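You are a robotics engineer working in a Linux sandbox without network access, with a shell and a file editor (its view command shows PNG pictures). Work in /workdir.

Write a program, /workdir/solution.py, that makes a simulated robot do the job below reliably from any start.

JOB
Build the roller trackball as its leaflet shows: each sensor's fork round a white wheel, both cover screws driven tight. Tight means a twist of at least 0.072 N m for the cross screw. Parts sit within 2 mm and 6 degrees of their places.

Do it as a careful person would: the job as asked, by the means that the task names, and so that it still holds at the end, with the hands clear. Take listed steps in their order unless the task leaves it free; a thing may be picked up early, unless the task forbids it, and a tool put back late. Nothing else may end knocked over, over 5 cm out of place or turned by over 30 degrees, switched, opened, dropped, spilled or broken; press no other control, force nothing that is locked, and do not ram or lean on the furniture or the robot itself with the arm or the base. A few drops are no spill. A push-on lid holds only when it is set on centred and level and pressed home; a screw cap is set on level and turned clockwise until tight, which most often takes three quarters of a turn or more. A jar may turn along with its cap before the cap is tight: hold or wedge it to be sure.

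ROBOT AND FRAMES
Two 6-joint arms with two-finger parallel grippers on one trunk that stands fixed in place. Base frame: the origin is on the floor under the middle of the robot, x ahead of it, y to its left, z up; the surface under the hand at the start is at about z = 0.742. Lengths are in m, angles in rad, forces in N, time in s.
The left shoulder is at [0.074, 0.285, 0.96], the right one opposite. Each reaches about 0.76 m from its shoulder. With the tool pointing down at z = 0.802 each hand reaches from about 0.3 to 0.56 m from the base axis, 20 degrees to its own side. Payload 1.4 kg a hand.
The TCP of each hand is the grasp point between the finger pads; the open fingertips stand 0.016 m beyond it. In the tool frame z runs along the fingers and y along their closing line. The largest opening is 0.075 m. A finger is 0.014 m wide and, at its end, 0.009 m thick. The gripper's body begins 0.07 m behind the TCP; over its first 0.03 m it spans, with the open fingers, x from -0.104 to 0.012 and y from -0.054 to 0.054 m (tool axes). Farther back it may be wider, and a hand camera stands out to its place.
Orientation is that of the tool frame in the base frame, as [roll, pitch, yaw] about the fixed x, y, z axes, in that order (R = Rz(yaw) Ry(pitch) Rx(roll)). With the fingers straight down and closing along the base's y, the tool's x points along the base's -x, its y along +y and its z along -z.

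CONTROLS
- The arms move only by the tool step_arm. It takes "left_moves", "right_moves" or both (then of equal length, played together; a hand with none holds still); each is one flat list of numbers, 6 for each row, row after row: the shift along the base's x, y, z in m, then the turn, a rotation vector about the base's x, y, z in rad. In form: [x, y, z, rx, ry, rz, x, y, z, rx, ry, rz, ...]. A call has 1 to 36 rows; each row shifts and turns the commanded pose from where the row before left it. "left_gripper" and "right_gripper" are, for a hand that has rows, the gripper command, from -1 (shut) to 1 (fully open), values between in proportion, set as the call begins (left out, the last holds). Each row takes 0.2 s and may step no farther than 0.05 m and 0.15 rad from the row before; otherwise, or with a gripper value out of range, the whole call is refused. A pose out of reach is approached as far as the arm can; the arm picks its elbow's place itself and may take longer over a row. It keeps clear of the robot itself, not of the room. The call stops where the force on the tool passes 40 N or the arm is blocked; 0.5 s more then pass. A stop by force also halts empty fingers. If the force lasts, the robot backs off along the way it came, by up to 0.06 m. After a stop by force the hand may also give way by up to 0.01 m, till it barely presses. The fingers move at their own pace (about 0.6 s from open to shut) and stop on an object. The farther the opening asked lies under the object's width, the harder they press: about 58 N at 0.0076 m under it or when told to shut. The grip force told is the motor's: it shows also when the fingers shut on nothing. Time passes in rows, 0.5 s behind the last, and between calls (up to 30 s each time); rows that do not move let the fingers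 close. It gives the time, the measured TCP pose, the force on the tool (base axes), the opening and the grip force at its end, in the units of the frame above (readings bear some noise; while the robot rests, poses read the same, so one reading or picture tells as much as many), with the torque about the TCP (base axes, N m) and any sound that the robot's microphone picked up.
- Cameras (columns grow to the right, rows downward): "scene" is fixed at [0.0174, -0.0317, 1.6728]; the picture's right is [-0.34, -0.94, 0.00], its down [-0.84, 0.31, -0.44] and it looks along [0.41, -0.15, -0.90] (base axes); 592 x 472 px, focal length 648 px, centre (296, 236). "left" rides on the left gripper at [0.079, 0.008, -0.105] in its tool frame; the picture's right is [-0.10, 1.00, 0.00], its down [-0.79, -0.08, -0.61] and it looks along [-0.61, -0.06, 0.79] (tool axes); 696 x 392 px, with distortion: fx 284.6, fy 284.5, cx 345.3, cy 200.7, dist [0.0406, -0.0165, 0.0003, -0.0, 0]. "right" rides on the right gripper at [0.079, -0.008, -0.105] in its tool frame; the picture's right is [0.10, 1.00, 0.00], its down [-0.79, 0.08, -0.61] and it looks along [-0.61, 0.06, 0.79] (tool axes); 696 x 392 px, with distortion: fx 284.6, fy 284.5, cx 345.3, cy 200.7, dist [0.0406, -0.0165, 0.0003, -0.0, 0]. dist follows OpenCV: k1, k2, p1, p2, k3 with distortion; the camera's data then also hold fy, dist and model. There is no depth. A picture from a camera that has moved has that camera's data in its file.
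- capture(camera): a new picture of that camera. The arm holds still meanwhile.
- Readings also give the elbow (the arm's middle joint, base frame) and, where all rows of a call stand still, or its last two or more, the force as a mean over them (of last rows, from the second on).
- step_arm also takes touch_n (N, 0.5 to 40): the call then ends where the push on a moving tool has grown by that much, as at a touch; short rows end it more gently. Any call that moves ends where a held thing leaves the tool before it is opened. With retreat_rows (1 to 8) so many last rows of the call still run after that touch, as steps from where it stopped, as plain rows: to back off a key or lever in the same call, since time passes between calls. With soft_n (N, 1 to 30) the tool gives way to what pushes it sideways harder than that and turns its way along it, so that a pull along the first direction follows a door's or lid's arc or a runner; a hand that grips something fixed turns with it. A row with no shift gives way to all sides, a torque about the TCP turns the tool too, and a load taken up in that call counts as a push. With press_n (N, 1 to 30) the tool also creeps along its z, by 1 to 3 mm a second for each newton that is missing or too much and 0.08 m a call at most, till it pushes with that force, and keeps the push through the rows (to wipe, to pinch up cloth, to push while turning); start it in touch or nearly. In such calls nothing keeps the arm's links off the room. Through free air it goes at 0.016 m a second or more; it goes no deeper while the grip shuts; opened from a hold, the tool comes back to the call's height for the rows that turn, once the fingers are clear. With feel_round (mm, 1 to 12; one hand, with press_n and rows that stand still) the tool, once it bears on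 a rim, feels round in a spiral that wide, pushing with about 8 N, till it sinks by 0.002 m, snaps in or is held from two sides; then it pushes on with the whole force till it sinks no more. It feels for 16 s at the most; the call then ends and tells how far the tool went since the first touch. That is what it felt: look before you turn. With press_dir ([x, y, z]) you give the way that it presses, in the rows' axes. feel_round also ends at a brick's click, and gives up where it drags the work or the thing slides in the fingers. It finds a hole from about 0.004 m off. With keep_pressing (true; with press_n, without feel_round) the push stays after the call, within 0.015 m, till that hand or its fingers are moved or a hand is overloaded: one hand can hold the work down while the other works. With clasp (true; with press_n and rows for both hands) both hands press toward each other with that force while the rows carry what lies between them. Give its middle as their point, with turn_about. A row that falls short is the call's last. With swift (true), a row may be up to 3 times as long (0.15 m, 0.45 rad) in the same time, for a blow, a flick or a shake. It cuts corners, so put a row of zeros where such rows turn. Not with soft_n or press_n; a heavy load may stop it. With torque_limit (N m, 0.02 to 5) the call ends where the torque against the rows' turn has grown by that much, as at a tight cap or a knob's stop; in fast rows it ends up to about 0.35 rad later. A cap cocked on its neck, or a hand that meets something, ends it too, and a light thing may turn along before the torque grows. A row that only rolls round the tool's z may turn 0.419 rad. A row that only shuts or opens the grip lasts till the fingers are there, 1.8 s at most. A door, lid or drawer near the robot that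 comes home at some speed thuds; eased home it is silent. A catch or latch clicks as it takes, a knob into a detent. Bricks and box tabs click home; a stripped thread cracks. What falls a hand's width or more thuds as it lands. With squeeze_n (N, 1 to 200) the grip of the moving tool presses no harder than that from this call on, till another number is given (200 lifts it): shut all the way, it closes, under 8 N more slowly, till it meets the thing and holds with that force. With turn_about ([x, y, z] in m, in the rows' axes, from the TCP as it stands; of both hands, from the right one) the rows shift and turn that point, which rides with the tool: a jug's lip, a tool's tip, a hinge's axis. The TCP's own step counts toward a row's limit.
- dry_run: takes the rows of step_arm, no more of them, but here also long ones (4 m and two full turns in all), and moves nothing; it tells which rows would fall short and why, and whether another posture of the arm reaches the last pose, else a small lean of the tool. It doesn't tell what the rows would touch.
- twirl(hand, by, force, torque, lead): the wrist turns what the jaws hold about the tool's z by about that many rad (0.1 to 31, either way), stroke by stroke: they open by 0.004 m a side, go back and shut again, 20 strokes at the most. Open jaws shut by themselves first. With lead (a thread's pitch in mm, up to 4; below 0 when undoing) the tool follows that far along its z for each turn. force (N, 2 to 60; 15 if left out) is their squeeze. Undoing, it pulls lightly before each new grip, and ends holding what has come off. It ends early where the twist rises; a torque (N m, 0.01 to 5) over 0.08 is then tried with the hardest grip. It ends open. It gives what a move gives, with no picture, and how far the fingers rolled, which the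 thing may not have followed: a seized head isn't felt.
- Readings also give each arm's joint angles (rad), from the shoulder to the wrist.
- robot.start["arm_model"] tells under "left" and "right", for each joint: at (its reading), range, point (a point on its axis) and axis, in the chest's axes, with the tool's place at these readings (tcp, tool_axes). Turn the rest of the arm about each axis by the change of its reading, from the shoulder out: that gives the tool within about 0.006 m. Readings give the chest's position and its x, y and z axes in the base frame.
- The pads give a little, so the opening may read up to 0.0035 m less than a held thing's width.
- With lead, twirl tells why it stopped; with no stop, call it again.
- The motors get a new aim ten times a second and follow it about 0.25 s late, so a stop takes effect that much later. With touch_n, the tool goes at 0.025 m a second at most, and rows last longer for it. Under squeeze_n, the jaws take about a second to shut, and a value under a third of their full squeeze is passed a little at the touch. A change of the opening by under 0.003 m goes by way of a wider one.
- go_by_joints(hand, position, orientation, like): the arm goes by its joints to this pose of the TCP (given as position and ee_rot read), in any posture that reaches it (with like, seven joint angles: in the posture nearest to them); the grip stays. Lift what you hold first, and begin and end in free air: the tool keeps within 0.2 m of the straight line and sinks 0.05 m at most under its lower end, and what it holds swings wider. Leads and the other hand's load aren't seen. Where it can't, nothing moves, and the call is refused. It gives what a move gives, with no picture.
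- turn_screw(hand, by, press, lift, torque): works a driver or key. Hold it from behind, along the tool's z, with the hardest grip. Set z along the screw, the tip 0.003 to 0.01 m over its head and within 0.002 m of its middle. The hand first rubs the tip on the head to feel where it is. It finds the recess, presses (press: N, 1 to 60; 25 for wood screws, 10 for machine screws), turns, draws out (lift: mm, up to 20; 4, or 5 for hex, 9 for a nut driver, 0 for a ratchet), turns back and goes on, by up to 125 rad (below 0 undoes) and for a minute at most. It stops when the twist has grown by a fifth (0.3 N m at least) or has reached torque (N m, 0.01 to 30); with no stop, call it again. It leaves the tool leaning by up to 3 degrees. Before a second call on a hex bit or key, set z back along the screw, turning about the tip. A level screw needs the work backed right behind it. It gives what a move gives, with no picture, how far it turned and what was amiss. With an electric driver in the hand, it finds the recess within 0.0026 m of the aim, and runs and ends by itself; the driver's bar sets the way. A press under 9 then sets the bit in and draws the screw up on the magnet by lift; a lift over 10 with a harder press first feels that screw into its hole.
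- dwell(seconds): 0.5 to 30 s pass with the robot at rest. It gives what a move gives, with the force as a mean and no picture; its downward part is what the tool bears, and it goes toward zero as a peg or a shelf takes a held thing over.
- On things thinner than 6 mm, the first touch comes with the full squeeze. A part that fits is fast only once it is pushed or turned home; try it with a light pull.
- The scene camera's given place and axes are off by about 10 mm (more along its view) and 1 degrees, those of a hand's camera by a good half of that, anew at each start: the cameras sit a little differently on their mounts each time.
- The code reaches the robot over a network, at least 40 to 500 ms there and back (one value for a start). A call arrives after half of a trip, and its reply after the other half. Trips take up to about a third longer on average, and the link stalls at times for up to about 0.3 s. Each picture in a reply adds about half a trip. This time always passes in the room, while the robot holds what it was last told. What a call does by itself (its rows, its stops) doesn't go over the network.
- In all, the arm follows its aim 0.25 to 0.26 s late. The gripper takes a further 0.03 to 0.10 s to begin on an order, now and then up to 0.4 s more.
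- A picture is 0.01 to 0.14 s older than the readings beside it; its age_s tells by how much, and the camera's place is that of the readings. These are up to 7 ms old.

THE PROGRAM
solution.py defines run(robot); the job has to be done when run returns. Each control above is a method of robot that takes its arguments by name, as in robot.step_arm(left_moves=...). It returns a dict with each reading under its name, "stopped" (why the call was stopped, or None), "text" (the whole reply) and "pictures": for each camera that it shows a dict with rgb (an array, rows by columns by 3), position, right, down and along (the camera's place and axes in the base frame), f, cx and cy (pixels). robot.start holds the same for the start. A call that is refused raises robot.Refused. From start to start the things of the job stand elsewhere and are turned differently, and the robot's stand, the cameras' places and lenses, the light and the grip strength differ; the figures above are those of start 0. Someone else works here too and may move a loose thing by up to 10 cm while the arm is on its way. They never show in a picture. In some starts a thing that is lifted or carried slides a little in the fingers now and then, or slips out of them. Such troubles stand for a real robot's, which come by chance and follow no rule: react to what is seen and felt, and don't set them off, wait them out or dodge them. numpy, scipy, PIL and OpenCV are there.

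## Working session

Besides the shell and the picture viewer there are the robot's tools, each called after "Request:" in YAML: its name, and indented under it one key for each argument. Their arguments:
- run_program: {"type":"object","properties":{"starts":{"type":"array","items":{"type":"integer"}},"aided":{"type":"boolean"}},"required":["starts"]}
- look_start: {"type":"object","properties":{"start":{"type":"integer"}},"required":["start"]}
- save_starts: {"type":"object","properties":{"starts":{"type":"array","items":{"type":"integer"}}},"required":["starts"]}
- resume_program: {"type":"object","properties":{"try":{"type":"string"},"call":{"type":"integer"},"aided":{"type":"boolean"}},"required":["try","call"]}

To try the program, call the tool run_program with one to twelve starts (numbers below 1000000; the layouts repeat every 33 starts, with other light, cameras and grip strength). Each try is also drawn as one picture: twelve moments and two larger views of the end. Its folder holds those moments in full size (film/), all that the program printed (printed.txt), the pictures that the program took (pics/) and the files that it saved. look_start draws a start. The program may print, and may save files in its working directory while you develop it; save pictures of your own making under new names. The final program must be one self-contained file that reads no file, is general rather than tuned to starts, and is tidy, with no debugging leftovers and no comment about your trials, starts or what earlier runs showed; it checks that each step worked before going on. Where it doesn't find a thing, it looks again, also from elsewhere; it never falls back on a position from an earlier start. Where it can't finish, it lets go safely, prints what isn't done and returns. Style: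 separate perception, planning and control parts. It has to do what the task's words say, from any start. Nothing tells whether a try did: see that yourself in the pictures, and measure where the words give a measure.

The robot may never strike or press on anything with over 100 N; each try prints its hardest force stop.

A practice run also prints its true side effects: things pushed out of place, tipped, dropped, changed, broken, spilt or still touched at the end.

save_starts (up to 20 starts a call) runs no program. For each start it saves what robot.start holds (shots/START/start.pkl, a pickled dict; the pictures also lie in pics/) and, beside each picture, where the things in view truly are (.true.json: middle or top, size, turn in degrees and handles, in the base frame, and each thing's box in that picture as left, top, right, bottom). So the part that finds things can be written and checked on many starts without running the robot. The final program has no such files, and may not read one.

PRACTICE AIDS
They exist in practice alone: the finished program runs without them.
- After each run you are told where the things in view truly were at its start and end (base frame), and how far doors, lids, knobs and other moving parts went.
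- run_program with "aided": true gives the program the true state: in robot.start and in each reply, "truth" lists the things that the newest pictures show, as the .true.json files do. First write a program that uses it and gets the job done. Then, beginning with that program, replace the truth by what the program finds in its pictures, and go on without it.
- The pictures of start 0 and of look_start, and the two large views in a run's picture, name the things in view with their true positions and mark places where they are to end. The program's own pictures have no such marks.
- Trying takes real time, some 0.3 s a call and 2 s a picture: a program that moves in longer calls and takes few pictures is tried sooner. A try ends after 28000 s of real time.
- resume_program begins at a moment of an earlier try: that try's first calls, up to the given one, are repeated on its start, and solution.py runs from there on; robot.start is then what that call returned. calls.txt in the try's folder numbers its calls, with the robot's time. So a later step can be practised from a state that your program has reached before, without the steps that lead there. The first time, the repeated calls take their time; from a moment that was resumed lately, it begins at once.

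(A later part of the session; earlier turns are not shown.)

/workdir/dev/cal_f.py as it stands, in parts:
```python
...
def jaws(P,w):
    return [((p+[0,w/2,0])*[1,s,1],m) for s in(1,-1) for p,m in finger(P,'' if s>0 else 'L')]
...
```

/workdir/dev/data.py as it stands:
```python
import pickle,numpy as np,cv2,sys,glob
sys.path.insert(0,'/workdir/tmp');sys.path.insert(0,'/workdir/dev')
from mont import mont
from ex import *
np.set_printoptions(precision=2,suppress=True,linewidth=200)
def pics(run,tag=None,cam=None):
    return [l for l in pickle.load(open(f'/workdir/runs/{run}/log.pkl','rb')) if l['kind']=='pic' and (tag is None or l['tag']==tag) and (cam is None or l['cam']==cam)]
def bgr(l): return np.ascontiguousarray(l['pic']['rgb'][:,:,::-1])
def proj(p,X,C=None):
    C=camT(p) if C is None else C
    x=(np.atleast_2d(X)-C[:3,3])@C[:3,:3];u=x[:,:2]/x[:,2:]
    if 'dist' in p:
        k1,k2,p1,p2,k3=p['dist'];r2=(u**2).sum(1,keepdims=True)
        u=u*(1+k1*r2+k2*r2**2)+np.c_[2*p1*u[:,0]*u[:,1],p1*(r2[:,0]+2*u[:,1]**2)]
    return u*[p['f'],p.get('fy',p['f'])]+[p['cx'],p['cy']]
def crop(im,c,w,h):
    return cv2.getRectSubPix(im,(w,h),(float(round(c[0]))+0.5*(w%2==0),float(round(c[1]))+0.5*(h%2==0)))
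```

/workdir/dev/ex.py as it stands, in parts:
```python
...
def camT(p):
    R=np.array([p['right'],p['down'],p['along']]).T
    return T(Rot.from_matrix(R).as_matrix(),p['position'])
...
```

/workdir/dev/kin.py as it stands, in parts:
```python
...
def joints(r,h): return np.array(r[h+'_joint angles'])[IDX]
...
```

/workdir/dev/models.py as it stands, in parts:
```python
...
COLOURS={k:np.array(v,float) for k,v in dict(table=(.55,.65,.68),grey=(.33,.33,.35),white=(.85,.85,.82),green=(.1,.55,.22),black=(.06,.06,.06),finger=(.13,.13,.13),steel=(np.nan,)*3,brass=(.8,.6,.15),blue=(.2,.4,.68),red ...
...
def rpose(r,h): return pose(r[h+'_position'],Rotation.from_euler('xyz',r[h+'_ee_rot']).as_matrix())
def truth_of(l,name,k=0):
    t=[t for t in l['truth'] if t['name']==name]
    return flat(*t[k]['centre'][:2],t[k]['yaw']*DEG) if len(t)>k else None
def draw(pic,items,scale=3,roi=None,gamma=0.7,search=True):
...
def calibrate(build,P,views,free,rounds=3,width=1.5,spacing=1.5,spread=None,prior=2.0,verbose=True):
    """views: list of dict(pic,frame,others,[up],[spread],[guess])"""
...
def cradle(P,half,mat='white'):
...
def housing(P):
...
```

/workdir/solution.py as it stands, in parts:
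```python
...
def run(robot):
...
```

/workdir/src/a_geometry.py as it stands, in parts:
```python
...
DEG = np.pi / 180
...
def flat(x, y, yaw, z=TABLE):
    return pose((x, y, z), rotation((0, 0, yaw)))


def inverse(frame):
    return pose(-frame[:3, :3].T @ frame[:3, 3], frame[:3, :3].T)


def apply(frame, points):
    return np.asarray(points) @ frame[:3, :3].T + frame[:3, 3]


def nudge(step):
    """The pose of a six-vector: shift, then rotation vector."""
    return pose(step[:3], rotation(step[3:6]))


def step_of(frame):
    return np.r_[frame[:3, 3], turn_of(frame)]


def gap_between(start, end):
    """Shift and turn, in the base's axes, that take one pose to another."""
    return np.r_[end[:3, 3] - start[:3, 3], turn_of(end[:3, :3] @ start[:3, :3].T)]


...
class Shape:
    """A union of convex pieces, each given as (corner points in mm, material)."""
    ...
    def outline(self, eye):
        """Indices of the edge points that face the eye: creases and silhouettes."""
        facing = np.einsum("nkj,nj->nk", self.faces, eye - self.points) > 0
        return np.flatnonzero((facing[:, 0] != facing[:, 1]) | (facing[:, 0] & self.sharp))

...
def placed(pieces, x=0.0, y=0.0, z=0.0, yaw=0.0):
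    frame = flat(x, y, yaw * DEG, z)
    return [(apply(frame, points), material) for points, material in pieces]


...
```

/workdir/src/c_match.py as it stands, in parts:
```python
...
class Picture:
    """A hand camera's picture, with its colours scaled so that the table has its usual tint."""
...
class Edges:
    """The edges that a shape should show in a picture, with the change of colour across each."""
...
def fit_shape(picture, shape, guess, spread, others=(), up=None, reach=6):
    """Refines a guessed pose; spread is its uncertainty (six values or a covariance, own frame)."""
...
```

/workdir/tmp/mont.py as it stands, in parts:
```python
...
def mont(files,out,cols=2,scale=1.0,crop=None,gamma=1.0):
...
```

```bash
cd /workdir; cat > dev/kinerr.py <<'E'
from cal_f import *
_,MO=pickle.load(open('/workdir/tmp/calf.pkl','rb'))
_,V=pickle.load(open('/workdir/tmp/calh2.pkl','rb'))
st=pickle.load(open('/workdir/shots/0/start.pkl','rb'));K=Kin(st,'right')
for run in('007_start8','007_start17','007_start2','007_start0'):
    s=int(run.split('start')[1]);X=MO[s,'right']
    vs=[(F,l) for r,F,l in V if r==run]
    H0=truth_of(vs[0][1],'trackball housing')
    Q=[K.ik(rpose(l['r'],'right'),joints(l['r'],'right')) for F,l in vs]
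    print(run,len(vs))
    for (F,l),q in zip(vs,Q):
        true=H0@inverse(F)@inverse(X);g=gap_between(rpose(l['r'],'right'),true)
        qt=K.ik(true,q)
        print(q,g/([MM]*3+[DEG]*3),(qt-q)*1000)
E
cd dev; OMP_NUM_THREADS=1 python kinerr.py
```

```text
007_start8 9
[0.56 0.74 1.49 0.91 1.57 0.03] [-3.02  0.63 -0.59  0.78 -0.98 -4.46] [ -3.83 -28.21  48.4  -42.01  -2.01  74.1 ]
[0.44 0.7  1.57 0.88 1.57 0.76] [-1.5   1.97  0.29  0.91 -0.95 -4.13] [ -2.29 -29.13  47.54 -40.38  -6.85  69.87]
[0.37 0.55 1.83 0.78 1.57 1.57] [ 1.39  0.84  1.52  0.86 -1.03 -4.15] [ -2.4  -24.56  34.74 -32.52  -7.57  69.95]
[ 0.66  0.66  1.64  0.85  1.57 -0.73] [-3.73 -2.19 -0.63  0.6  -0.87 -4.73] [ -4.99 -21.45  37.07 -34.03   1.37  77.5 ]
[ 0.71  0.49  1.92  0.74  1.57 -1.56] [-2.43 -4.18  0.    0.79 -0.8  -4.58] [ -5.79 -18.29  28.68 -30.06  -1.42  74.1 ]
[ 0.45  0.54  1.86  0.81  1.06 -1.67] [-2.63 -3.23  0.47 -0.73  0.39 -3.77] [ -2.1  -21.65  31.31 -33.26   5.23  73.08]
[0.62 0.58 1.77 0.85 2.08 1.67] [ 1.34  0.28 -0.73  2.04 -2.18 -4.14] [ -5.18 -17.11  29.53 -27.4  -10.58  76.  ]
[0.62 0.42 2.07 0.3  1.98 0.81] [-1.4   1.22  0.99  2.73 -1.13 -3.68] [ -2.11 -20.26  30.08 -24.73  -3.79  73.6 ]
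[ 0.49  0.38  2.13  0.27  1.21 -0.75] [-4.38 -1.05  1.22  0.62  1.04 -3.5 ] [ -0.38 -18.05  23.84 -18.86   4.88  67.59]
007_start17 8
[0.69 0.81 1.36 0.97 1.57 0.03] [-1.57 -1.13  0.   -0.31 -0.67 -4.16] [ -2.34 -13.61  23.42 -15.03  12.16  70.14]
[0.58 0.76 1.46 0.92 1.57 0.77] [ 0.68  0.35 -0.18 -0.44 -0.39 -4.06] [-1.22 -6.7  11.17 -5.52 10.35 69.68]
[0.51 0.6  1.73 0.81 1.57 1.57] [ 3.17 -0.14  0.16 -0.35 -0.41 -3.99] [-0.19 -4.56  5.2  -3.54  8.96 69.5 ]
[ 0.79  0.71  1.53  0.9   1.57 -0.73] [-0.68 -5.07  0.4  -0.35 -0.7  -4.5 ] [ -8.48 -10.17  17.1  -10.87  13.11  70.  ]
[ 0.82  0.55  1.82  0.77  1.57 -1.57] [ 0.8  -6.86  0.44 -0.48 -0.72 -4.45] [-7.87 -4.39  8.27 -5.83 14.91 69.73]
[ 0.58  0.59  1.76  0.84  1.06 -1.67] [-0.73 -5.34 -0.54 -2.06  0.58 -3.65] [-1.   -6.63  9.76 -9.42 21.05 72.72]
[0.75 0.65 1.67 0.88 2.08 1.66] [ 3.82 -1.07  0.1   1.07 -2.04 -3.79] [-4.61 -5.64 10.73 -9.05  7.45 71.17]
[0.75 0.48 1.97 0.34 1.97 0.81] [ 0.75 -0.75  0.29  1.56 -0.62 -3.96] [-2.94 -5.52  8.9  -1.58 11.09 72.17]
007_start2 7
[0.63 0.85 1.29 1.01 1.57 0.03] [-0.61  4.41  1.38  0.45 -2.88 -0.15] [ 17.02 -39.92  59.47 -64.46  23.94  19.24]
[0.52 0.8  1.39 0.96 1.57 0.77] [-1.64  5.03  1.12 -0.09 -3.2   0.14] [ 23.09 -43.71  64.52 -67.98  29.92  20.  ]
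[ 0.73  0.75  1.47  0.92  1.57 -0.74] [ 0.1   3.65  2.63  0.75 -2.89 -0.34] [ 15.11 -35.59  49.24 -59.54  24.55  20.57]
[ 0.76  0.59  1.77  0.79  1.57 -1.58] [ 0.88  4.12  3.92  0.65 -2.62 -0.31] [ 16.54 -24.83  28.81 -44.59  23.96  21.56]
[ 0.52  0.62  1.71  0.87  1.06 -1.66] [ 0.42  3.22  0.93 -0.86 -3.07  0.08] [ 24.04 -31.98  41.86 -61.01  39.55  26.89]
[0.69 0.51 1.92 0.36 1.97 0.81] [-2.2   4.83  5.63  0.55 -2.87 -0.57] [ 25.33 -29.75  36.21 -40.27  35.95  26.33]
[ 0.56  0.47  2.    0.31  1.2  -0.75] [-0.6   2.75  3.65 -0.41 -2.62 -0.8 ] [ 22.64 -30.08  36.21 -48.77  42.24  23.91]
007_start0 5
[0.62 0.36 2.12 0.67 1.57 0.72] [ 4.35 -6.52 -0.32 -3.58  0.79  1.6 ] [  0.98  39.46 -53.26  60.91  43.46 -25.71]
[0.52 0.23 2.31 0.62 1.57 1.5 ] [ 2.94 -4.68 -2.58 -3.36  1.17  1.62] [  5.44  44.45 -52.09  54.22  41.18 -21.66]
[0.79 0.66 1.57 1.27 1.56 0.01] [ 8.23 -7.17  5.54 -3.12  0.53  2.39] [ -5.67  36.41 -60.92  69.    47.1  -32.3 ]
[0.87 0.19 2.15 0.91 2.07 1.71] [ 8.05 -7.48  1.17 -3.57  0.13  1.44] [-14.9   32.71 -33.77  29.72  43.14 -40.55]
[ 0.88 -0.01  2.39  0.46  2.    0.86] [ 7.13 -9.53 -2.13 -4.05  0.07  0.46] [-16.95  38.18 -28.02  27.04  35.85 -40.56]
```

```bash
cd /workdir; cat > dev/kinerr.py <<'E'
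from cal_f import *
_,MO=pickle.load(open('/workdir/tmp/calf.pkl','rb'))
_,V=pickle.load(open('/workdir/tmp/calh2.pkl','rb'))
PH,_=pickle.load(open('/workdir/tmp/calh2.pkl','rb'));sh=Shape(housing(PH))
st=pickle.load(open('/workdir/shots/0/start.pkl','rb'));K=Kin(st,'right')
for run in('007_start8','007_start17','007_start2','007_start0'):
    s=int(run.split('start')[1]);X=MO[s,'right']
    vs=[(F,l) for r,F,l in V if r==run]
    H0=truth_of(vs[0][1],'trackball housing')
    Q=[K.ik(rpose(l['r'],'right'),joints(l['r'],'right')) for F,l in vs]
    fits=[fit_shape(Picture(l['pic']),sh,F,[.01]*3+[.05]*3,[(Shape(jaws(P,75)),inverse(X))],reach=2) for F,l in vs]
    for mode in('q','q+tool','q+base','all'):
        def errs(x):
            H=H0@nudge(np.r_[x[6:8],0,0,0,x[8]]);out=[]
            for f,q in zip(fits,Q):
                C=nudge(x[21:27])@K.fk(q+x[:6])@nudge(x[15:21])@X@nudge(x[9:15])
                out.append(step_of(inverse(f.frame)@inverse(C)@H))
            return np.array(out)
        sg=np.r_[[.05]*6,.0004,.0004,.005,[.0003]*3,[.002]*3,np.array([.004]*3+[.05]*3)*(1 if mode in('q+tool','all') else 1e-4),np.array([.004]*3+[.02]*3)*(1 if mode in('q+base','all') else 1e-4)]
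        def res(z):
            e=errs(z*sg);return np.r_[np.concatenate([np.linalg.cholesky(f.information).T@d for f,d in zip(fits,e)]),z]
        o=least_squares(res,np.zeros(27));x=o.x*sg
        print(run,mode,'chi2',round(2*o.cost,1),'n',6*len(Q),'dq',x[:6]*1000,'tool',x[15:21]*1000,'base',x[21:]*1000,'rms',np.sqrt((errs(x)**2).mean(0))/([MM]*3+[DEG]*3))
E
cd dev; OMP_NUM_THREADS=1 python kinerr.py
```

```text
007_start8 q chi2 609.2 n 54 dq [ -5.9  -19.21  21.19 -25.93  -7.    64.44] tool [ 0.  0.  0. -0.  0. -0.] base [-0. -0.  0.  0.  0.  0.] rms [0.18 0.28 0.51 0.3  0.27 0.23]
007_start8 q+tool chi2 574.0 n 54 dq [ -5.97 -19.6   21.48 -26.3   -7.12  36.34] tool [ 1.45  1.33  1.71  1.97  9.49 27.25] base [-0. -0.  0.  0.  0.  0.] rms [0.18 0.28 0.5  0.31 0.28 0.23]
007_start8 q+base chi2 323.7 n 54 dq [-14.16  -0.72  21.22 -36.99 -10.5   70.75] tool [ 0. -0.  0. -0. -0. -0.] base [ 2.   -4.97  2.64 -5.3  -7.68  5.19] rms [0.17 0.24 0.18 0.18 0.18 0.21]
007_start8 all chi2 281.8 n 54 dq [ 16.1  -21.77  30.57 -43.22 -10.47  39.05] tool [ 1.85  0.96  2.46  1.94  4.88 32.59] base [ -2.1  -10.37   3.25 -14.37   7.52 -26.93] rms [0.15 0.24 0.2  0.12 0.18 0.21]
007_start17 q chi2 386.9 n 48 dq [ -5.72 -16.56  19.84 -10.32   9.68  61.89] tool [ 0.  0.  0. -0.  0. -0.] base [0. 0. 0. 0. 0. 0.] rms [0.24 0.22 0.34 0.2  0.29 0.17]
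007_start17 q+tool chi2 352.3 n 48 dq [ -5.7  -16.94  19.71 -10.21   9.75  35.45] tool [ 1.75  1.56  1.59 -1.56  6.49 24.67] base [0. 0. 0. 0. 0. 0.] rms [0.24 0.23 0.34 0.18 0.28 0.17]
007_start17 q+base chi2 307.1 n 48 dq [-26.01  -1.88  19.92 -16.47   6.76  66.49] tool [ 0. -0.  0. -0. -0. -0.] base [ 2.89  0.16  1.78 -0.89 -8.71 17.83] rms [0.24 0.2  0.16 0.16 0.21 0.17]
007_start17 all chi2 275.7 n 48 dq [ -4.08 -17.15  26.43 -21.13   6.9   37.69] tool [ 1.84  1.32  1.91 -1.09  5.64 28.63] base [ 0.27 -5.    1.88 -9.03  1.77 -5.94] rms [0.23 0.2  0.16 0.15 0.13 0.17]
007_start2 q chi2 299.5 n 42 dq [ 20.77 -23.32  23.7  -44.54  29.4   -3.2 ] tool [ 0. -0.  0.  0.  0.  0.] base [-0. -0.  0.  0.  0.  0.] rms [0.21 0.27 0.54 0.38 0.28 0.15]
007_start2 q+tool chi2 273.6 n 42 dq [ 21.1  -23.68  23.82 -44.52  30.09  -1.39] tool [ 1.52  0.1   0.75 -6.66  5.48 -2.04] base [-0. -0.  0.  0.  0.  0.] rms [0.22 0.28 0.56 0.39 0.25 0.15]
007_start2 q+base chi2 152.3 n 42 dq [  2.61  -6.85  22.35 -52.67  28.89  -2.73] tool [ 0. -0. -0. -0. -0.  0.] base [-1.97  7.    3.27  1.13 -5.58 -3.95] rms [0.16 0.23 0.28 0.41 0.23 0.16]
007_start2 all chi2 123.2 n 42 dq [ 12.86 -13.11  24.89 -54.43  29.61  -1.36] tool [ 1.75  0.08  0.56 -6.7   1.25 -1.86] base [ -3.29   4.96   3.6   -2.86  -0.52 -15.86] rms [0.17 0.24 0.31 0.37 0.21 0.16]
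007_start0 q chi2 1390.7 n 30 dq [ -9.5  -19.88  24.72  22.93  49.62 -40.42] tool [ 0.  0.  0. -0.  0.  0.] base [ 0.  0. -0.  0.  0.  0.] rms [0.48 0.17 0.12 0.33 0.55 0.12]
007_start0 q+tool chi2 1298.2 n 30 dq [ -9.23 -26.35  31.02  16.77  50.21 -19.37] tool [  1.85   1.85   1.11   7.5    8.37 -32.31] base [ 0.  0. -0.  0.  0.  0.] rms [0.51 0.17 0.18 0.33 0.68 0.21]
007_start0 q+base chi2 166.7 n 30 dq [-44.07 -22.47  27.51  33.52  47.46 -33.27] tool [ 0.  0. -0.  0. -0.  0.] base [ 3.95  7.61 -2.13 -0.38 -3.5  35.74] rms [0.36 0.14 0.6  0.24 0.32 0.12]
007_start0 all chi2 93.4 n 30 dq [-50.84 -28.96  35.5   26.93  49.23 -17.71] tool [  0.56   1.03   0.25  -1.46  19.9  -24.78] base [ 4.77  6.06 -3.39 -4.1  -6.38 37.99] rms [0.27 0.1  0.48 0.42 0.36 0.09]
```

```bash
cd /workdir; cat > tmp/v1.py <<'E'
import sys;sys.path.insert(0,'/workdir/dev')
from models import *
import json
rows={}
for s in range(33):
    T_={}
    for f in glob.glob(f'shots/{s}/pics/*.true.json'):
        d=json.load(open(f));d=d if isinstance(d,list) else d.get('things',d)
        for t in d: T_[(t['name'],tuple(t['centre']))]=t
    L=list(T_.values());r=[t for t in L if t['name']=='roller rest']
    if not r: continue
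    R=flat(*r[0]['centre'][:2],r[0]['yaw']*DEG);out=''
    for n in('encoder roller','brass idler roller','cross screw','red ball'):
        for p,t in sorted([(tuple(apply(inverse(R),t['centre'])*1000),t['yaw']-r[0]['yaw']) for t in L if t['name']==n]):
            out+=f' {n[:3]}({p[0]:.0f},{p[1]:.0f},{p[2]:.0f};{t:.0f})'
    print(s,r[0]['size'],r[0]['yaw'],out)
E
OMP_NUM_THREADS=1 python tmp/v1.py | cut -c1-220 | head -16
cat > tmp/v2.py <<'E'
import sys;sys.path.insert(0,'/workdir/dev')
from models import *
a=pics('007_start8','rest');b=pics('007_start17','rest')
def z(l,x0,y0,x1,y1,s,g=0.6):
    im=bgr(l)[y0:y1,x0:x1].astype(np.float32)/255
    return cv2.resize((255*im**g).astype(np.uint8),None,fx=s,fy=s,interpolation=cv2.INTER_CUBIC)
cv2.imwrite('tmp/a.png',np.vstack([z(a[0],280,5,560,155,5),z(a[1],180,0,460,205,5)[:750]]))
E
OMP_NUM_THREADS=1 python tmp/v2.py
```

```text
1 [0.224, 0.104, 0.019] -88.0  enc(-92,-5,18;0) enc(-41,-6,18;0) bra(10,-11,18;0) cro(56,-40,16;180) cro(98,-40,16;180) red(79,24,33;180)
3 [0.224, 0.104, 0.019] -88.0  enc(-92,-7,18;0) enc(-41,-7,18;0) bra(10,-12,18;0) cro(56,-40,16;180) cro(98,-39,16;180) red(78,24,33;180)
12 [0.224, 0.104, 0.019] -90.0  enc(-93,-6,18;0) enc(-42,-6,18;0) bra(9,-12,18;0) cro(56,-40,16;180) cro(98,-40,16;180) red(78,24,33;180)
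16 [0.224, 0.104, 0.019] -88.0  enc(-92,-6,18;0) enc(-41,-6,18;0) bra(10,-11,18;0) cro(56,-40,16;180) cro(98,-39,16;180) red(78,24,33;180)
21 [0.224, 0.104, 0.019] -87.0  enc(-92,-6,18;0) enc(-41,-6,18;0) bra(9,-13,18;0) cro(56,-40,16;180) cro(98,-40,16;180) red(77,24,33;180)
22 [0.224, 0.104, 0.019] -92.0  enc(-93,-6,18;0) enc(-42,-6,18;0) bra(9,-13,18;0) cro(55,-40,16;180) cro(97,-41,16;180) red(77,24,33;180)
24 [0.224, 0.104, 0.019] -90.0  enc(-92,-7,18;0) enc(-41,-7,18;0) bra(10,-12,18;0) cro(56,-40,16;180) cro(98,-40,16;180) red(78,24,33;180)
26 [0.224, 0.104, 0.019] -92.0  enc(-92,-5,18;0) enc(-41,-5,18;0) bra(9,-12,18;0) cro(56,-40,16;180) cro(98,-41,16;180) red(78,24,33;180)
28 [0.224, 0.104, 0.019] -87.0  enc(-91,-6,18;0) enc(-41,-6,18;0) bra(10,-12,18;0) cro(57,-40,16;180) cro(99,-39,16;180) red(78,25,33;180)
```

View /workdir/tmp/a.png

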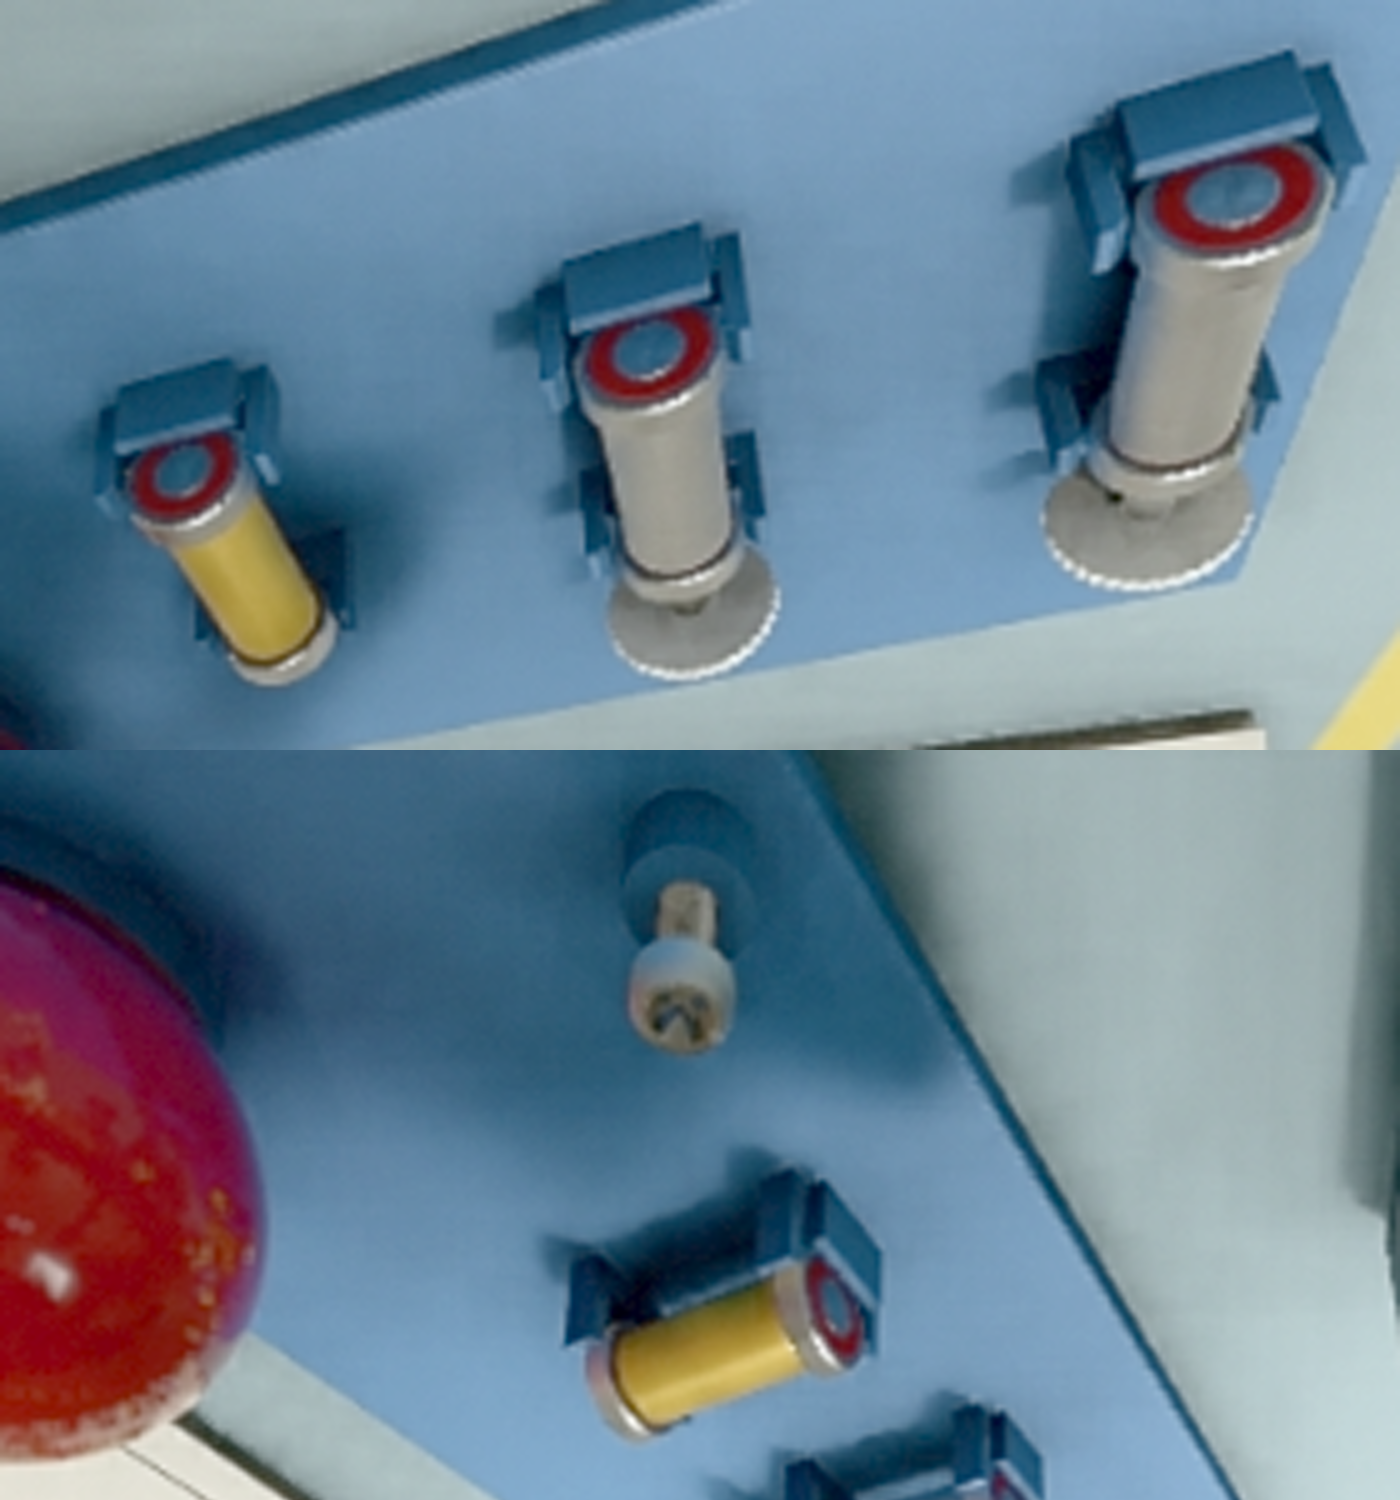

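```bash
cd /workdir; cat > dev/cal_r.py <<'E'
from cal_f import *
PF,MO=pickle.load(open('/workdir/tmp/calf.pkl','rb'))
PH,_=pickle.load(open('/workdir/tmp/calh2.pkl','rb'))
COLOURS.update(steel=np.array((.62,.6,.56)),chrome=np.array((np.nan,)*3),seal=np.array((.5,.08,.1)))
JAW=Shape(jaws(PF,75)+[box((-104,12),(-54,54),(-100,-60),'finger')],2)
def roller(P,drum='steel',wheel=True):
    h=P['bh'];w=P['bw']/2
    o=[rod([(-h+w,P['dr']),(h-w,P['dr'])],drum,0)]
    for s in(1,-1):
        o+=[rod([(s*h-w,P['br']),(s*h+w,P['br'])],'steel',0),rod([(s*h-w-.03,P['sr']),(s*h+w+.03,P['sr'])],'seal',0),rod([(s*h,P['ir']),(s*(h+w+.06),P['ir'])],'steel',0,sides=12)]
    if wheel: o+=[rod([(h+w,P['ar']),(P['w0'],P['ar'])],'steel',0,sides=12),rod([(P['w0'],P['wr']),(P['w1'],P['wr'])],'white',0,sides=24)]
    return o
def screw(P):
    return [rod([(-P['hh'],P['hr']),(-P['hc'],P['hr']),(0,P['ht'])],'chrome',sides=14),rod([(-20,P['shr']),(-P['hh'],P['shr'])],'chrome',sides=10)]
def ballp(r):
    return [rod([(r*np.sin(a),r*np.cos(a)) for a in np.linspace(-1.4,1.4,13)],'red',sides=24)]
def rest(P):
    o=[box((-P['hx'],P['hx']),(-P['hy'],P['hy']),(0,P['th']),'blue')]
    C=dict(PH);C['floor']=P['th']
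    for k in('bed','ptop','etop'): C[k]=PH[k]+P['cz']
    for k,x in enumerate((P['x0'],P['x1'],P['x2'])):
        o+=placed(cradle(C,14.2,'blue'),x,P['cy'],yaw=90)+placed(roller(P,'brass' if k==2 else 'steel',k<2),x,P['cy'],P['rz'],yaw=90)
    for x in(P['s0'],P['s1']):
        o+=[rod([(P['th'],P['pr']),(P['pt'],P['pr'])],'blue',at=(x,P['sy']))]+placed(screw(P),x,P['sy'],P['sz'])
    return o+placed(ballp(P['ball']),P['bx'],P['by'],P['bz'])
PR=dict(bh=14,bw=4,dr=6.2,br=7.5,sr=6.3,ir=3.6,ar=3,w0=26,w1=28,wr=10.5,hh=5,hr=4.4,hc=1,ht=3.6,shr=2.4,hx=112,hy=52,th=5,cz=0,x0=-92,x1=-41,x2=9.7,cy=-12,rz=18,s0=56,s1=98,sy=-40,pr=6,pt=13,sz=26,ball=25.4,bx=78,by=24,bz=33)
def gather(tag,name,sh,runs=('007_start8','007_start17','007_start2'),least=0.3,tags=None,k=0):
    views=[]
    for run in runs:
        s=int(run.split('start')[1]);X=MO[s,'right']
        dq={8:[-5.9,-19.2,21.2,-25.9,-7,64.4],17:[-5.7,-16.6,19.8,-10.3,9.7,61.9],2:[20.8,-23.3,23.7,-44.5,29.4,-3.2],0:[-9.5,-19.9,24.7,22.9,49.6,-40.4]}[s]
        K=Kin(pickle.load(open('/workdir/shots/0/start.pkl','rb')),'right')
        for l in pics(run,None,'right'):
            if l['tag'] not in tag or truth_of(l,name,k) is None: continue
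            q=K.ik(rpose(l['r'],'right'),joints(l['r'],'right'));C=K.fk(q+np.array(dq)*1e-3)@X
            pic=Picture(l['pic']);F=inverse(C)@truth_of(l,name,k);oth=[(JAW,inverse(X))]
            G=F
            for reach in(10,3): f=fit_shape(pic,sh,F,[.004,.004,.002,.015,.015,.03],oth,None,reach);F=f.frame
            print(run,l['tag'],round(f.share,2),int(f.count),step_of(inverse(G)@F)/([MM]*3+[DEG]*3))
            if f.share>least and f.count>20: views.append(dict(pic=pic,frame=F,others=oth,l=l,guess=G,run=run))
    return views
if __name__=='__main__':
    P=PR;views=gather(('rest',),'roller rest',Shape(rest(P)))
    P=calibrate(rest,P,views,[k for k in P if k not in('hx','bw')],rounds=3,width=3)
    P=calibrate(rest,P,views,[k for k in P if k not in('hx',)],rounds=5,width=1.5)
    pickle.dump(P,open('/workdir/tmp/calr.pkl','wb'));sh=Shape(rest(P))
    mont([draw(views[i]['pic'],[(sh,views[i]['frame'])]+views[i]['others'],3,r) for i,r in ((0,[130,0,600,200]),(1,[50,0,520,200]))],'/workdir/tmp/a.png',1)
E
cd dev; OMP_NUM_THREADS=1 python cal_r.py
```

```text
007_start8 rest 0.54 819 [-1.    5.05  4.37  0.53  0.04  0.01]
007_start8 rest 0.64 869 [-1.27  5.23  3.36  0.71  0.5   0.11]
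007_start8 rest 0.59 865 [-1.73  4.41  3.7   0.51  0.21  0.04]
007_start8 rest 0.56 493 [ 1.36  6.13  4.53  0.16 -0.52  0.03]
007_start8 rest 0.47 455 [-3.72  3.79  4.59  0.2   0.72  0.42]
007_start17 rest 0.57 872 [ 1.48  1.36  4.85  0.47  0.01 -0.28]
007_start17 rest 0.63 836 [ 1.    2.23  3.73  0.86  0.66 -0.24]
007_start17 rest 0.61 866 [ 0.77  1.17  4.11  0.66  0.3  -0.21]
007_start2 rest 0.5 768 [-4.87  5.04  3.57  0.33 -0.31  1.35]
007_start2 rest 0.51 666 [-5.13  6.33  2.97  0.77  0.19  1.52]
007_start2 rest 0.46 631 [-5.57  5.08  2.99  0.58 -0.22  1.41]
007_start2 rest 0.37 376 [-5.54  5.73  4.38  0.37  0.25  1.34]
share 0.535 maxstep 0.82
share 0.621 maxstep 0.47
share 0.627 maxstep 0.32
bh=14.07~0.05, dr=5.85~0.06, br=6.98~0.07, sr=6.55~0.08, ir=3.56~0.10, ar=2.18~0.23, w0=26.03~0.11, w1=27.99~0.14, wr=10.18~0.09, hh=3.39~0.44, hr=4.56~0.08, hc=0.78~0.49, ht=4.12~0.28, shr=2.46~0.09, hy=52.06~0.08, th=5.00~0.10, cz=-1.05~0.14, x0=-92.56~0.13, x1=-41.28~0.15, x2=9.84~0.15, cy=-11.75~0.09, rz=17.33~0.13, s0=56.26~0.17, s1=98.31~0.16, sy=-39.87~0.12, pr=5.95~0.08, pt=12.06~0.24, sz=24.54~0.41, ball=24.98~0.06, bx=78.30~0.13, by=24.27~0.18, bz=32.55~0.19
share 0.631 maxstep 0.2
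share 0.634 maxstep 0.12
share 0.634 maxstep 0.09
share 0.634 maxstep 0.08
share 0.633 maxstep 0.05
bh=14.13~0.06, bw=3.94~0.13, dr=5.77~0.06, br=6.94~0.08, sr=6.88~0.09, ir=3.53~0.11, ar=2.21~0.28, w0=26.03~0.12, w1=27.97~0.15, wr=10.12~0.10, hh=3.03~0.34, hr=4.50~0.11, hc=0.51~1.96, ht=4.52~0.14, shr=2.52~0.09, hy=52.05~0.09, th=5.00~0.11, cz=-1.05~0.15, x0=-92.55~0.14, x1=-41.24~0.16, x2=9.88~0.17, cy=-11.75~0.09, rz=17.39~0.14, s0=56.26~0.18, s1=98.30~0.17, sy=-39.85~0.13, pr=5.96~0.09, pt=12.06~0.26, sz=24.11~0.29, ball=24.95~0.07, bx=78.29~0.15, by=24.24~0.20, bz=32.59~0.21
```

View /workdir/tmp/a.png

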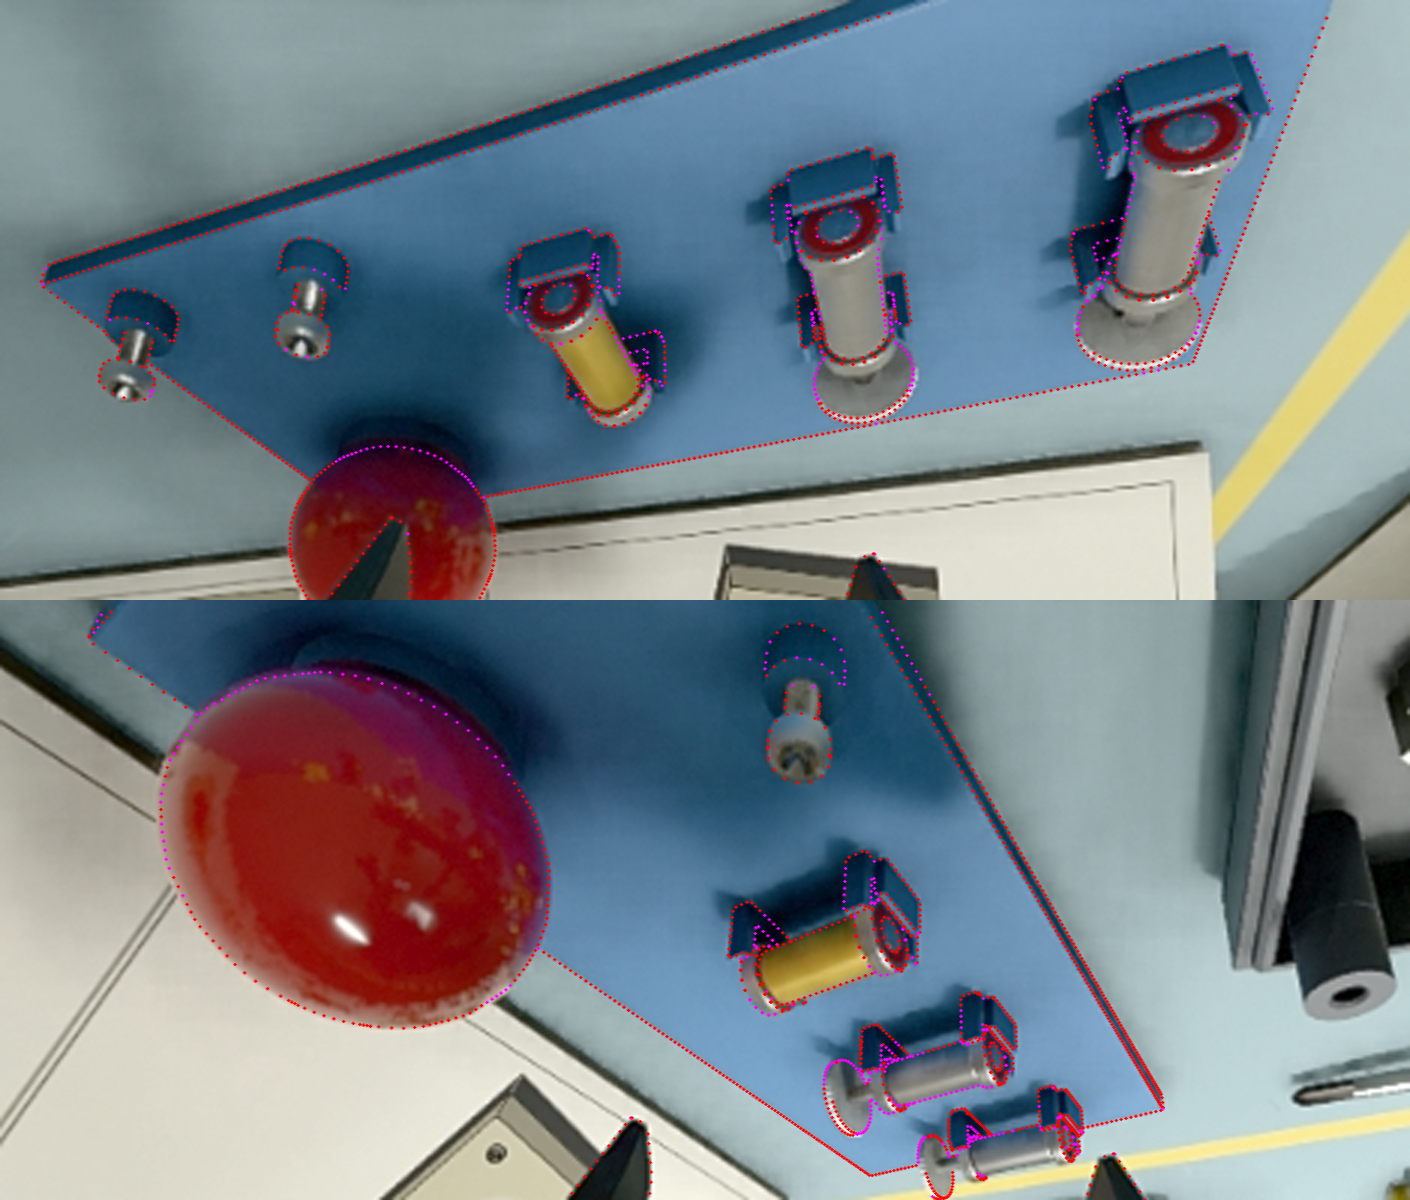

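```bash
cd /workdir; cat > tmp/v2.py <<'E'
import sys;sys.path.insert(0,'/workdir/dev')
from cal_r import *
sh=Shape([rod([(-12,6),(12,6)],'steel',0)])
print(len(sh.points),len(sh.outline(np.array([-.08,0.01,.1]))))
i=sh.outline(np.array([-.08,0.01,.1]));print(sh.points[i]*1000)
def z(l,c,s,g=0.55,w=70):
    im=crop(bgr(l),c,w,w).astype(np.float32)/255
    return cv2.resize((255*im**g).astype(np.uint8),None,fx=s,fy=s,interpolation=cv2.INTER_CUBIC)
ims=[]
for run in('007_start8','007_start17','007_start2'):
  for l in pics(run,'sensor'):
    t=[t for t in l['truth'] if t['name']=='optical fork sensor']
    t=min(t,key=lambda t:np.linalg.norm(np.array(t['centre'])-l['pic']['position']))
    im=bgr(l).astype(int);m=((im[:,:,1]-im[:,:,2]>35)&(im[:,:,1]-im[:,:,0]>12)).astype(np.uint8)
    c=proj(l['pic'],t['centre'])[0];ys,xs=np.nonzero(m);k=np.hypot(xs-c[0],ys-c[1])<45
    if k.sum()>20: ims.append(z(l,(xs[k].mean(),ys[k].mean()-8),4,w=90))
mont(ims[:16],'tmp/a.png',4)
E
OMP_NUM_THREADS=1 python tmp/v2.py | head -50
```

```text
360 61
[[-12.     5.89  -0.93]
 [ 11.25   6.04   0.  ]
 [  9.75   6.04   0.  ]
 [  8.25   6.04   0.  ]
 [  6.75   6.04   0.  ]
 [  5.25   6.04   0.  ]
 [  3.75   6.04   0.  ]
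 [  2.25   6.04   0.  ]
 [  0.75   6.04   0.  ]
 [ -0.75   6.04   0.  ]
 [ -2.25   6.04   0.  ]
 [ -3.75   6.04   0.  ]
 [ -5.25   6.04   0.  ]
 [ -6.75   6.04   0.  ]
 [ -8.25   6.04   0.  ]
 [ -9.75   6.04   0.  ]
 [-11.25   6.04   0.  ]
 [-12.     5.31  -2.71]
 [-12.    -0.93  -5.89]
 [ 12.     4.22   4.22]
 [-12.     4.22   4.22]
 [ 12.    -0.93   5.89]
 [-12.    -0.93   5.89]
 [-12.     4.22  -4.22]
 [-12.     5.89   0.93]
 [ 12.     5.89   0.93]
 [-12.     5.31   2.71]
 [ 12.     5.31   2.71]
 [-12.    -5.89   0.93]
 [-11.25  -5.74   1.87]
 [ -9.75  -5.74   1.87]
 [ -8.25  -5.74   1.87]
 [ -6.75  -5.74   1.87]
 [ -5.25  -5.74   1.87]
 [ -3.75  -5.74   1.87]
 [ -2.25  -5.74   1.87]
 [ -0.75  -5.74   1.87]
 [  0.75  -5.74   1.87]
 [  2.25  -5.74   1.87]
 [  3.75  -5.74   1.87]
 [  5.25  -5.74   1.87]
 [  6.75  -5.74   1.87]
 [  8.25  -5.74   1.87]
 [  9.75  -5.74   1.87]
 [ 11.25  -5.74   1.87]
 [-12.     0.93  -5.89]
 [-12.     2.71  -5.31]
 [-12.    -5.89  -0.93]
 [-12.    -2.71  -5.31]
```

View /workdir/tmp/a.png

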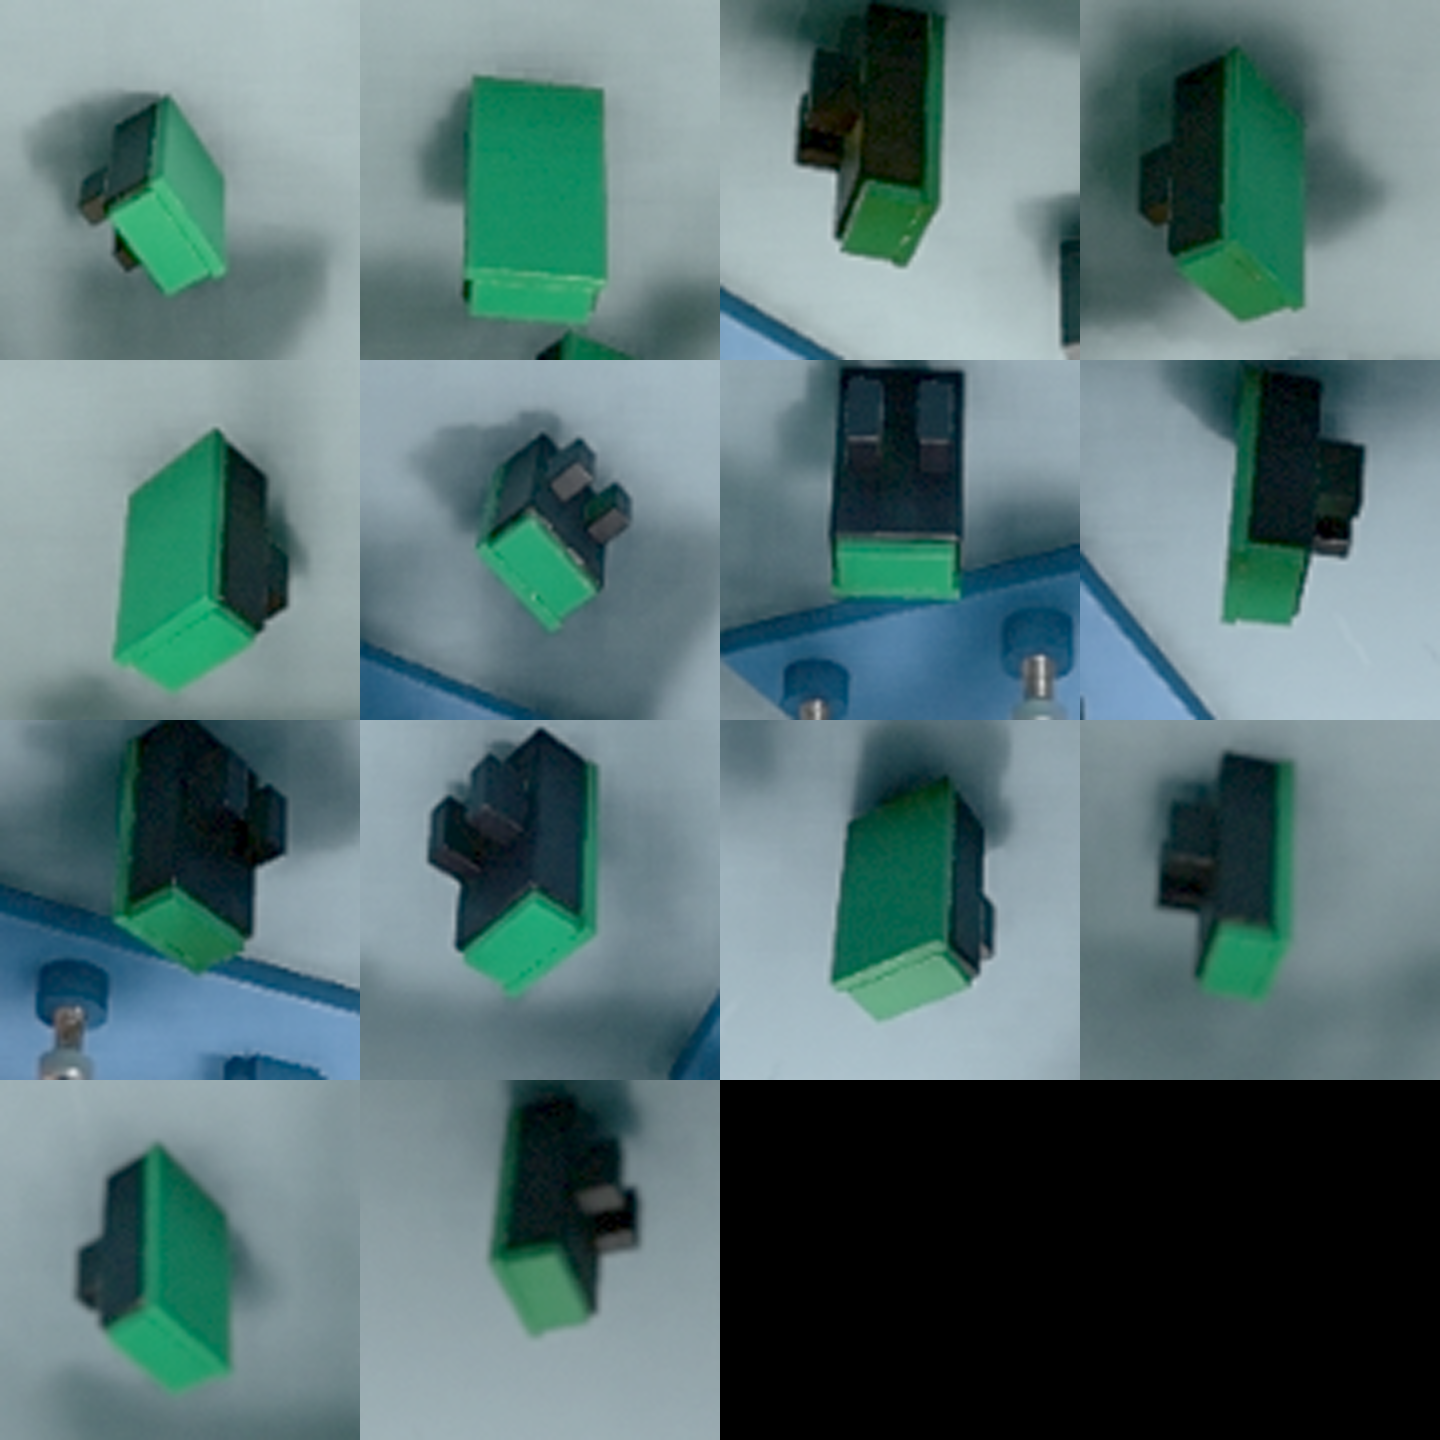

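```bash
cd /workdir; cat > tmp/v2.py <<'E'
import sys;sys.path.insert(0,'/workdir/dev')
from cal_r import *
P=pickle.load(open('/workdir/tmp/calr.pkl','rb'))
l=pics('007_start8','rest')[0];pic=Picture(l['pic'])
F=inverse(camT(l['pic']))@truth_of(l,'roller rest')
for pieces in (placed(roller(P),-41,-12,17.4,yaw=90),rest(P)):
    sh=Shape(pieces);e=Edges(pic,sh,F,[],F[:3,2]);o=sh.outline(inverse(F)[:3,3])
    sel=lambda p:((np.abs(p[:,0]+.041)<.0065)&(np.abs(p[:,1]+.012)<.008)&(p[:,2]>.012)).sum()
    print(sel(sh.points[o]),sel(e.points))
def z(l,x0,y0,x1,y1,s,g=0.6):
    im=bgr(l)[y0:y1,x0:x1].astype(np.float32)/255
    return cv2.resize((255*im**g).astype(np.uint8),None,fx=s,fy=s,interpolation=cv2.INTER_CUBIC)
a=pics('007_start8','driver');b=pics('007_start8','cover')
cv2.imwrite('tmp/a.png',np.vstack([z(a[2],90,10,490,200,3.5),np.hstack([z(b[1],230,10,430,190,3.5),z(a[0],110,0,310,180,3.5)])]))
E
OMP_NUM_THREADS=1 python tmp/v2.py | head -50
```

```text
20 20
20 20
```

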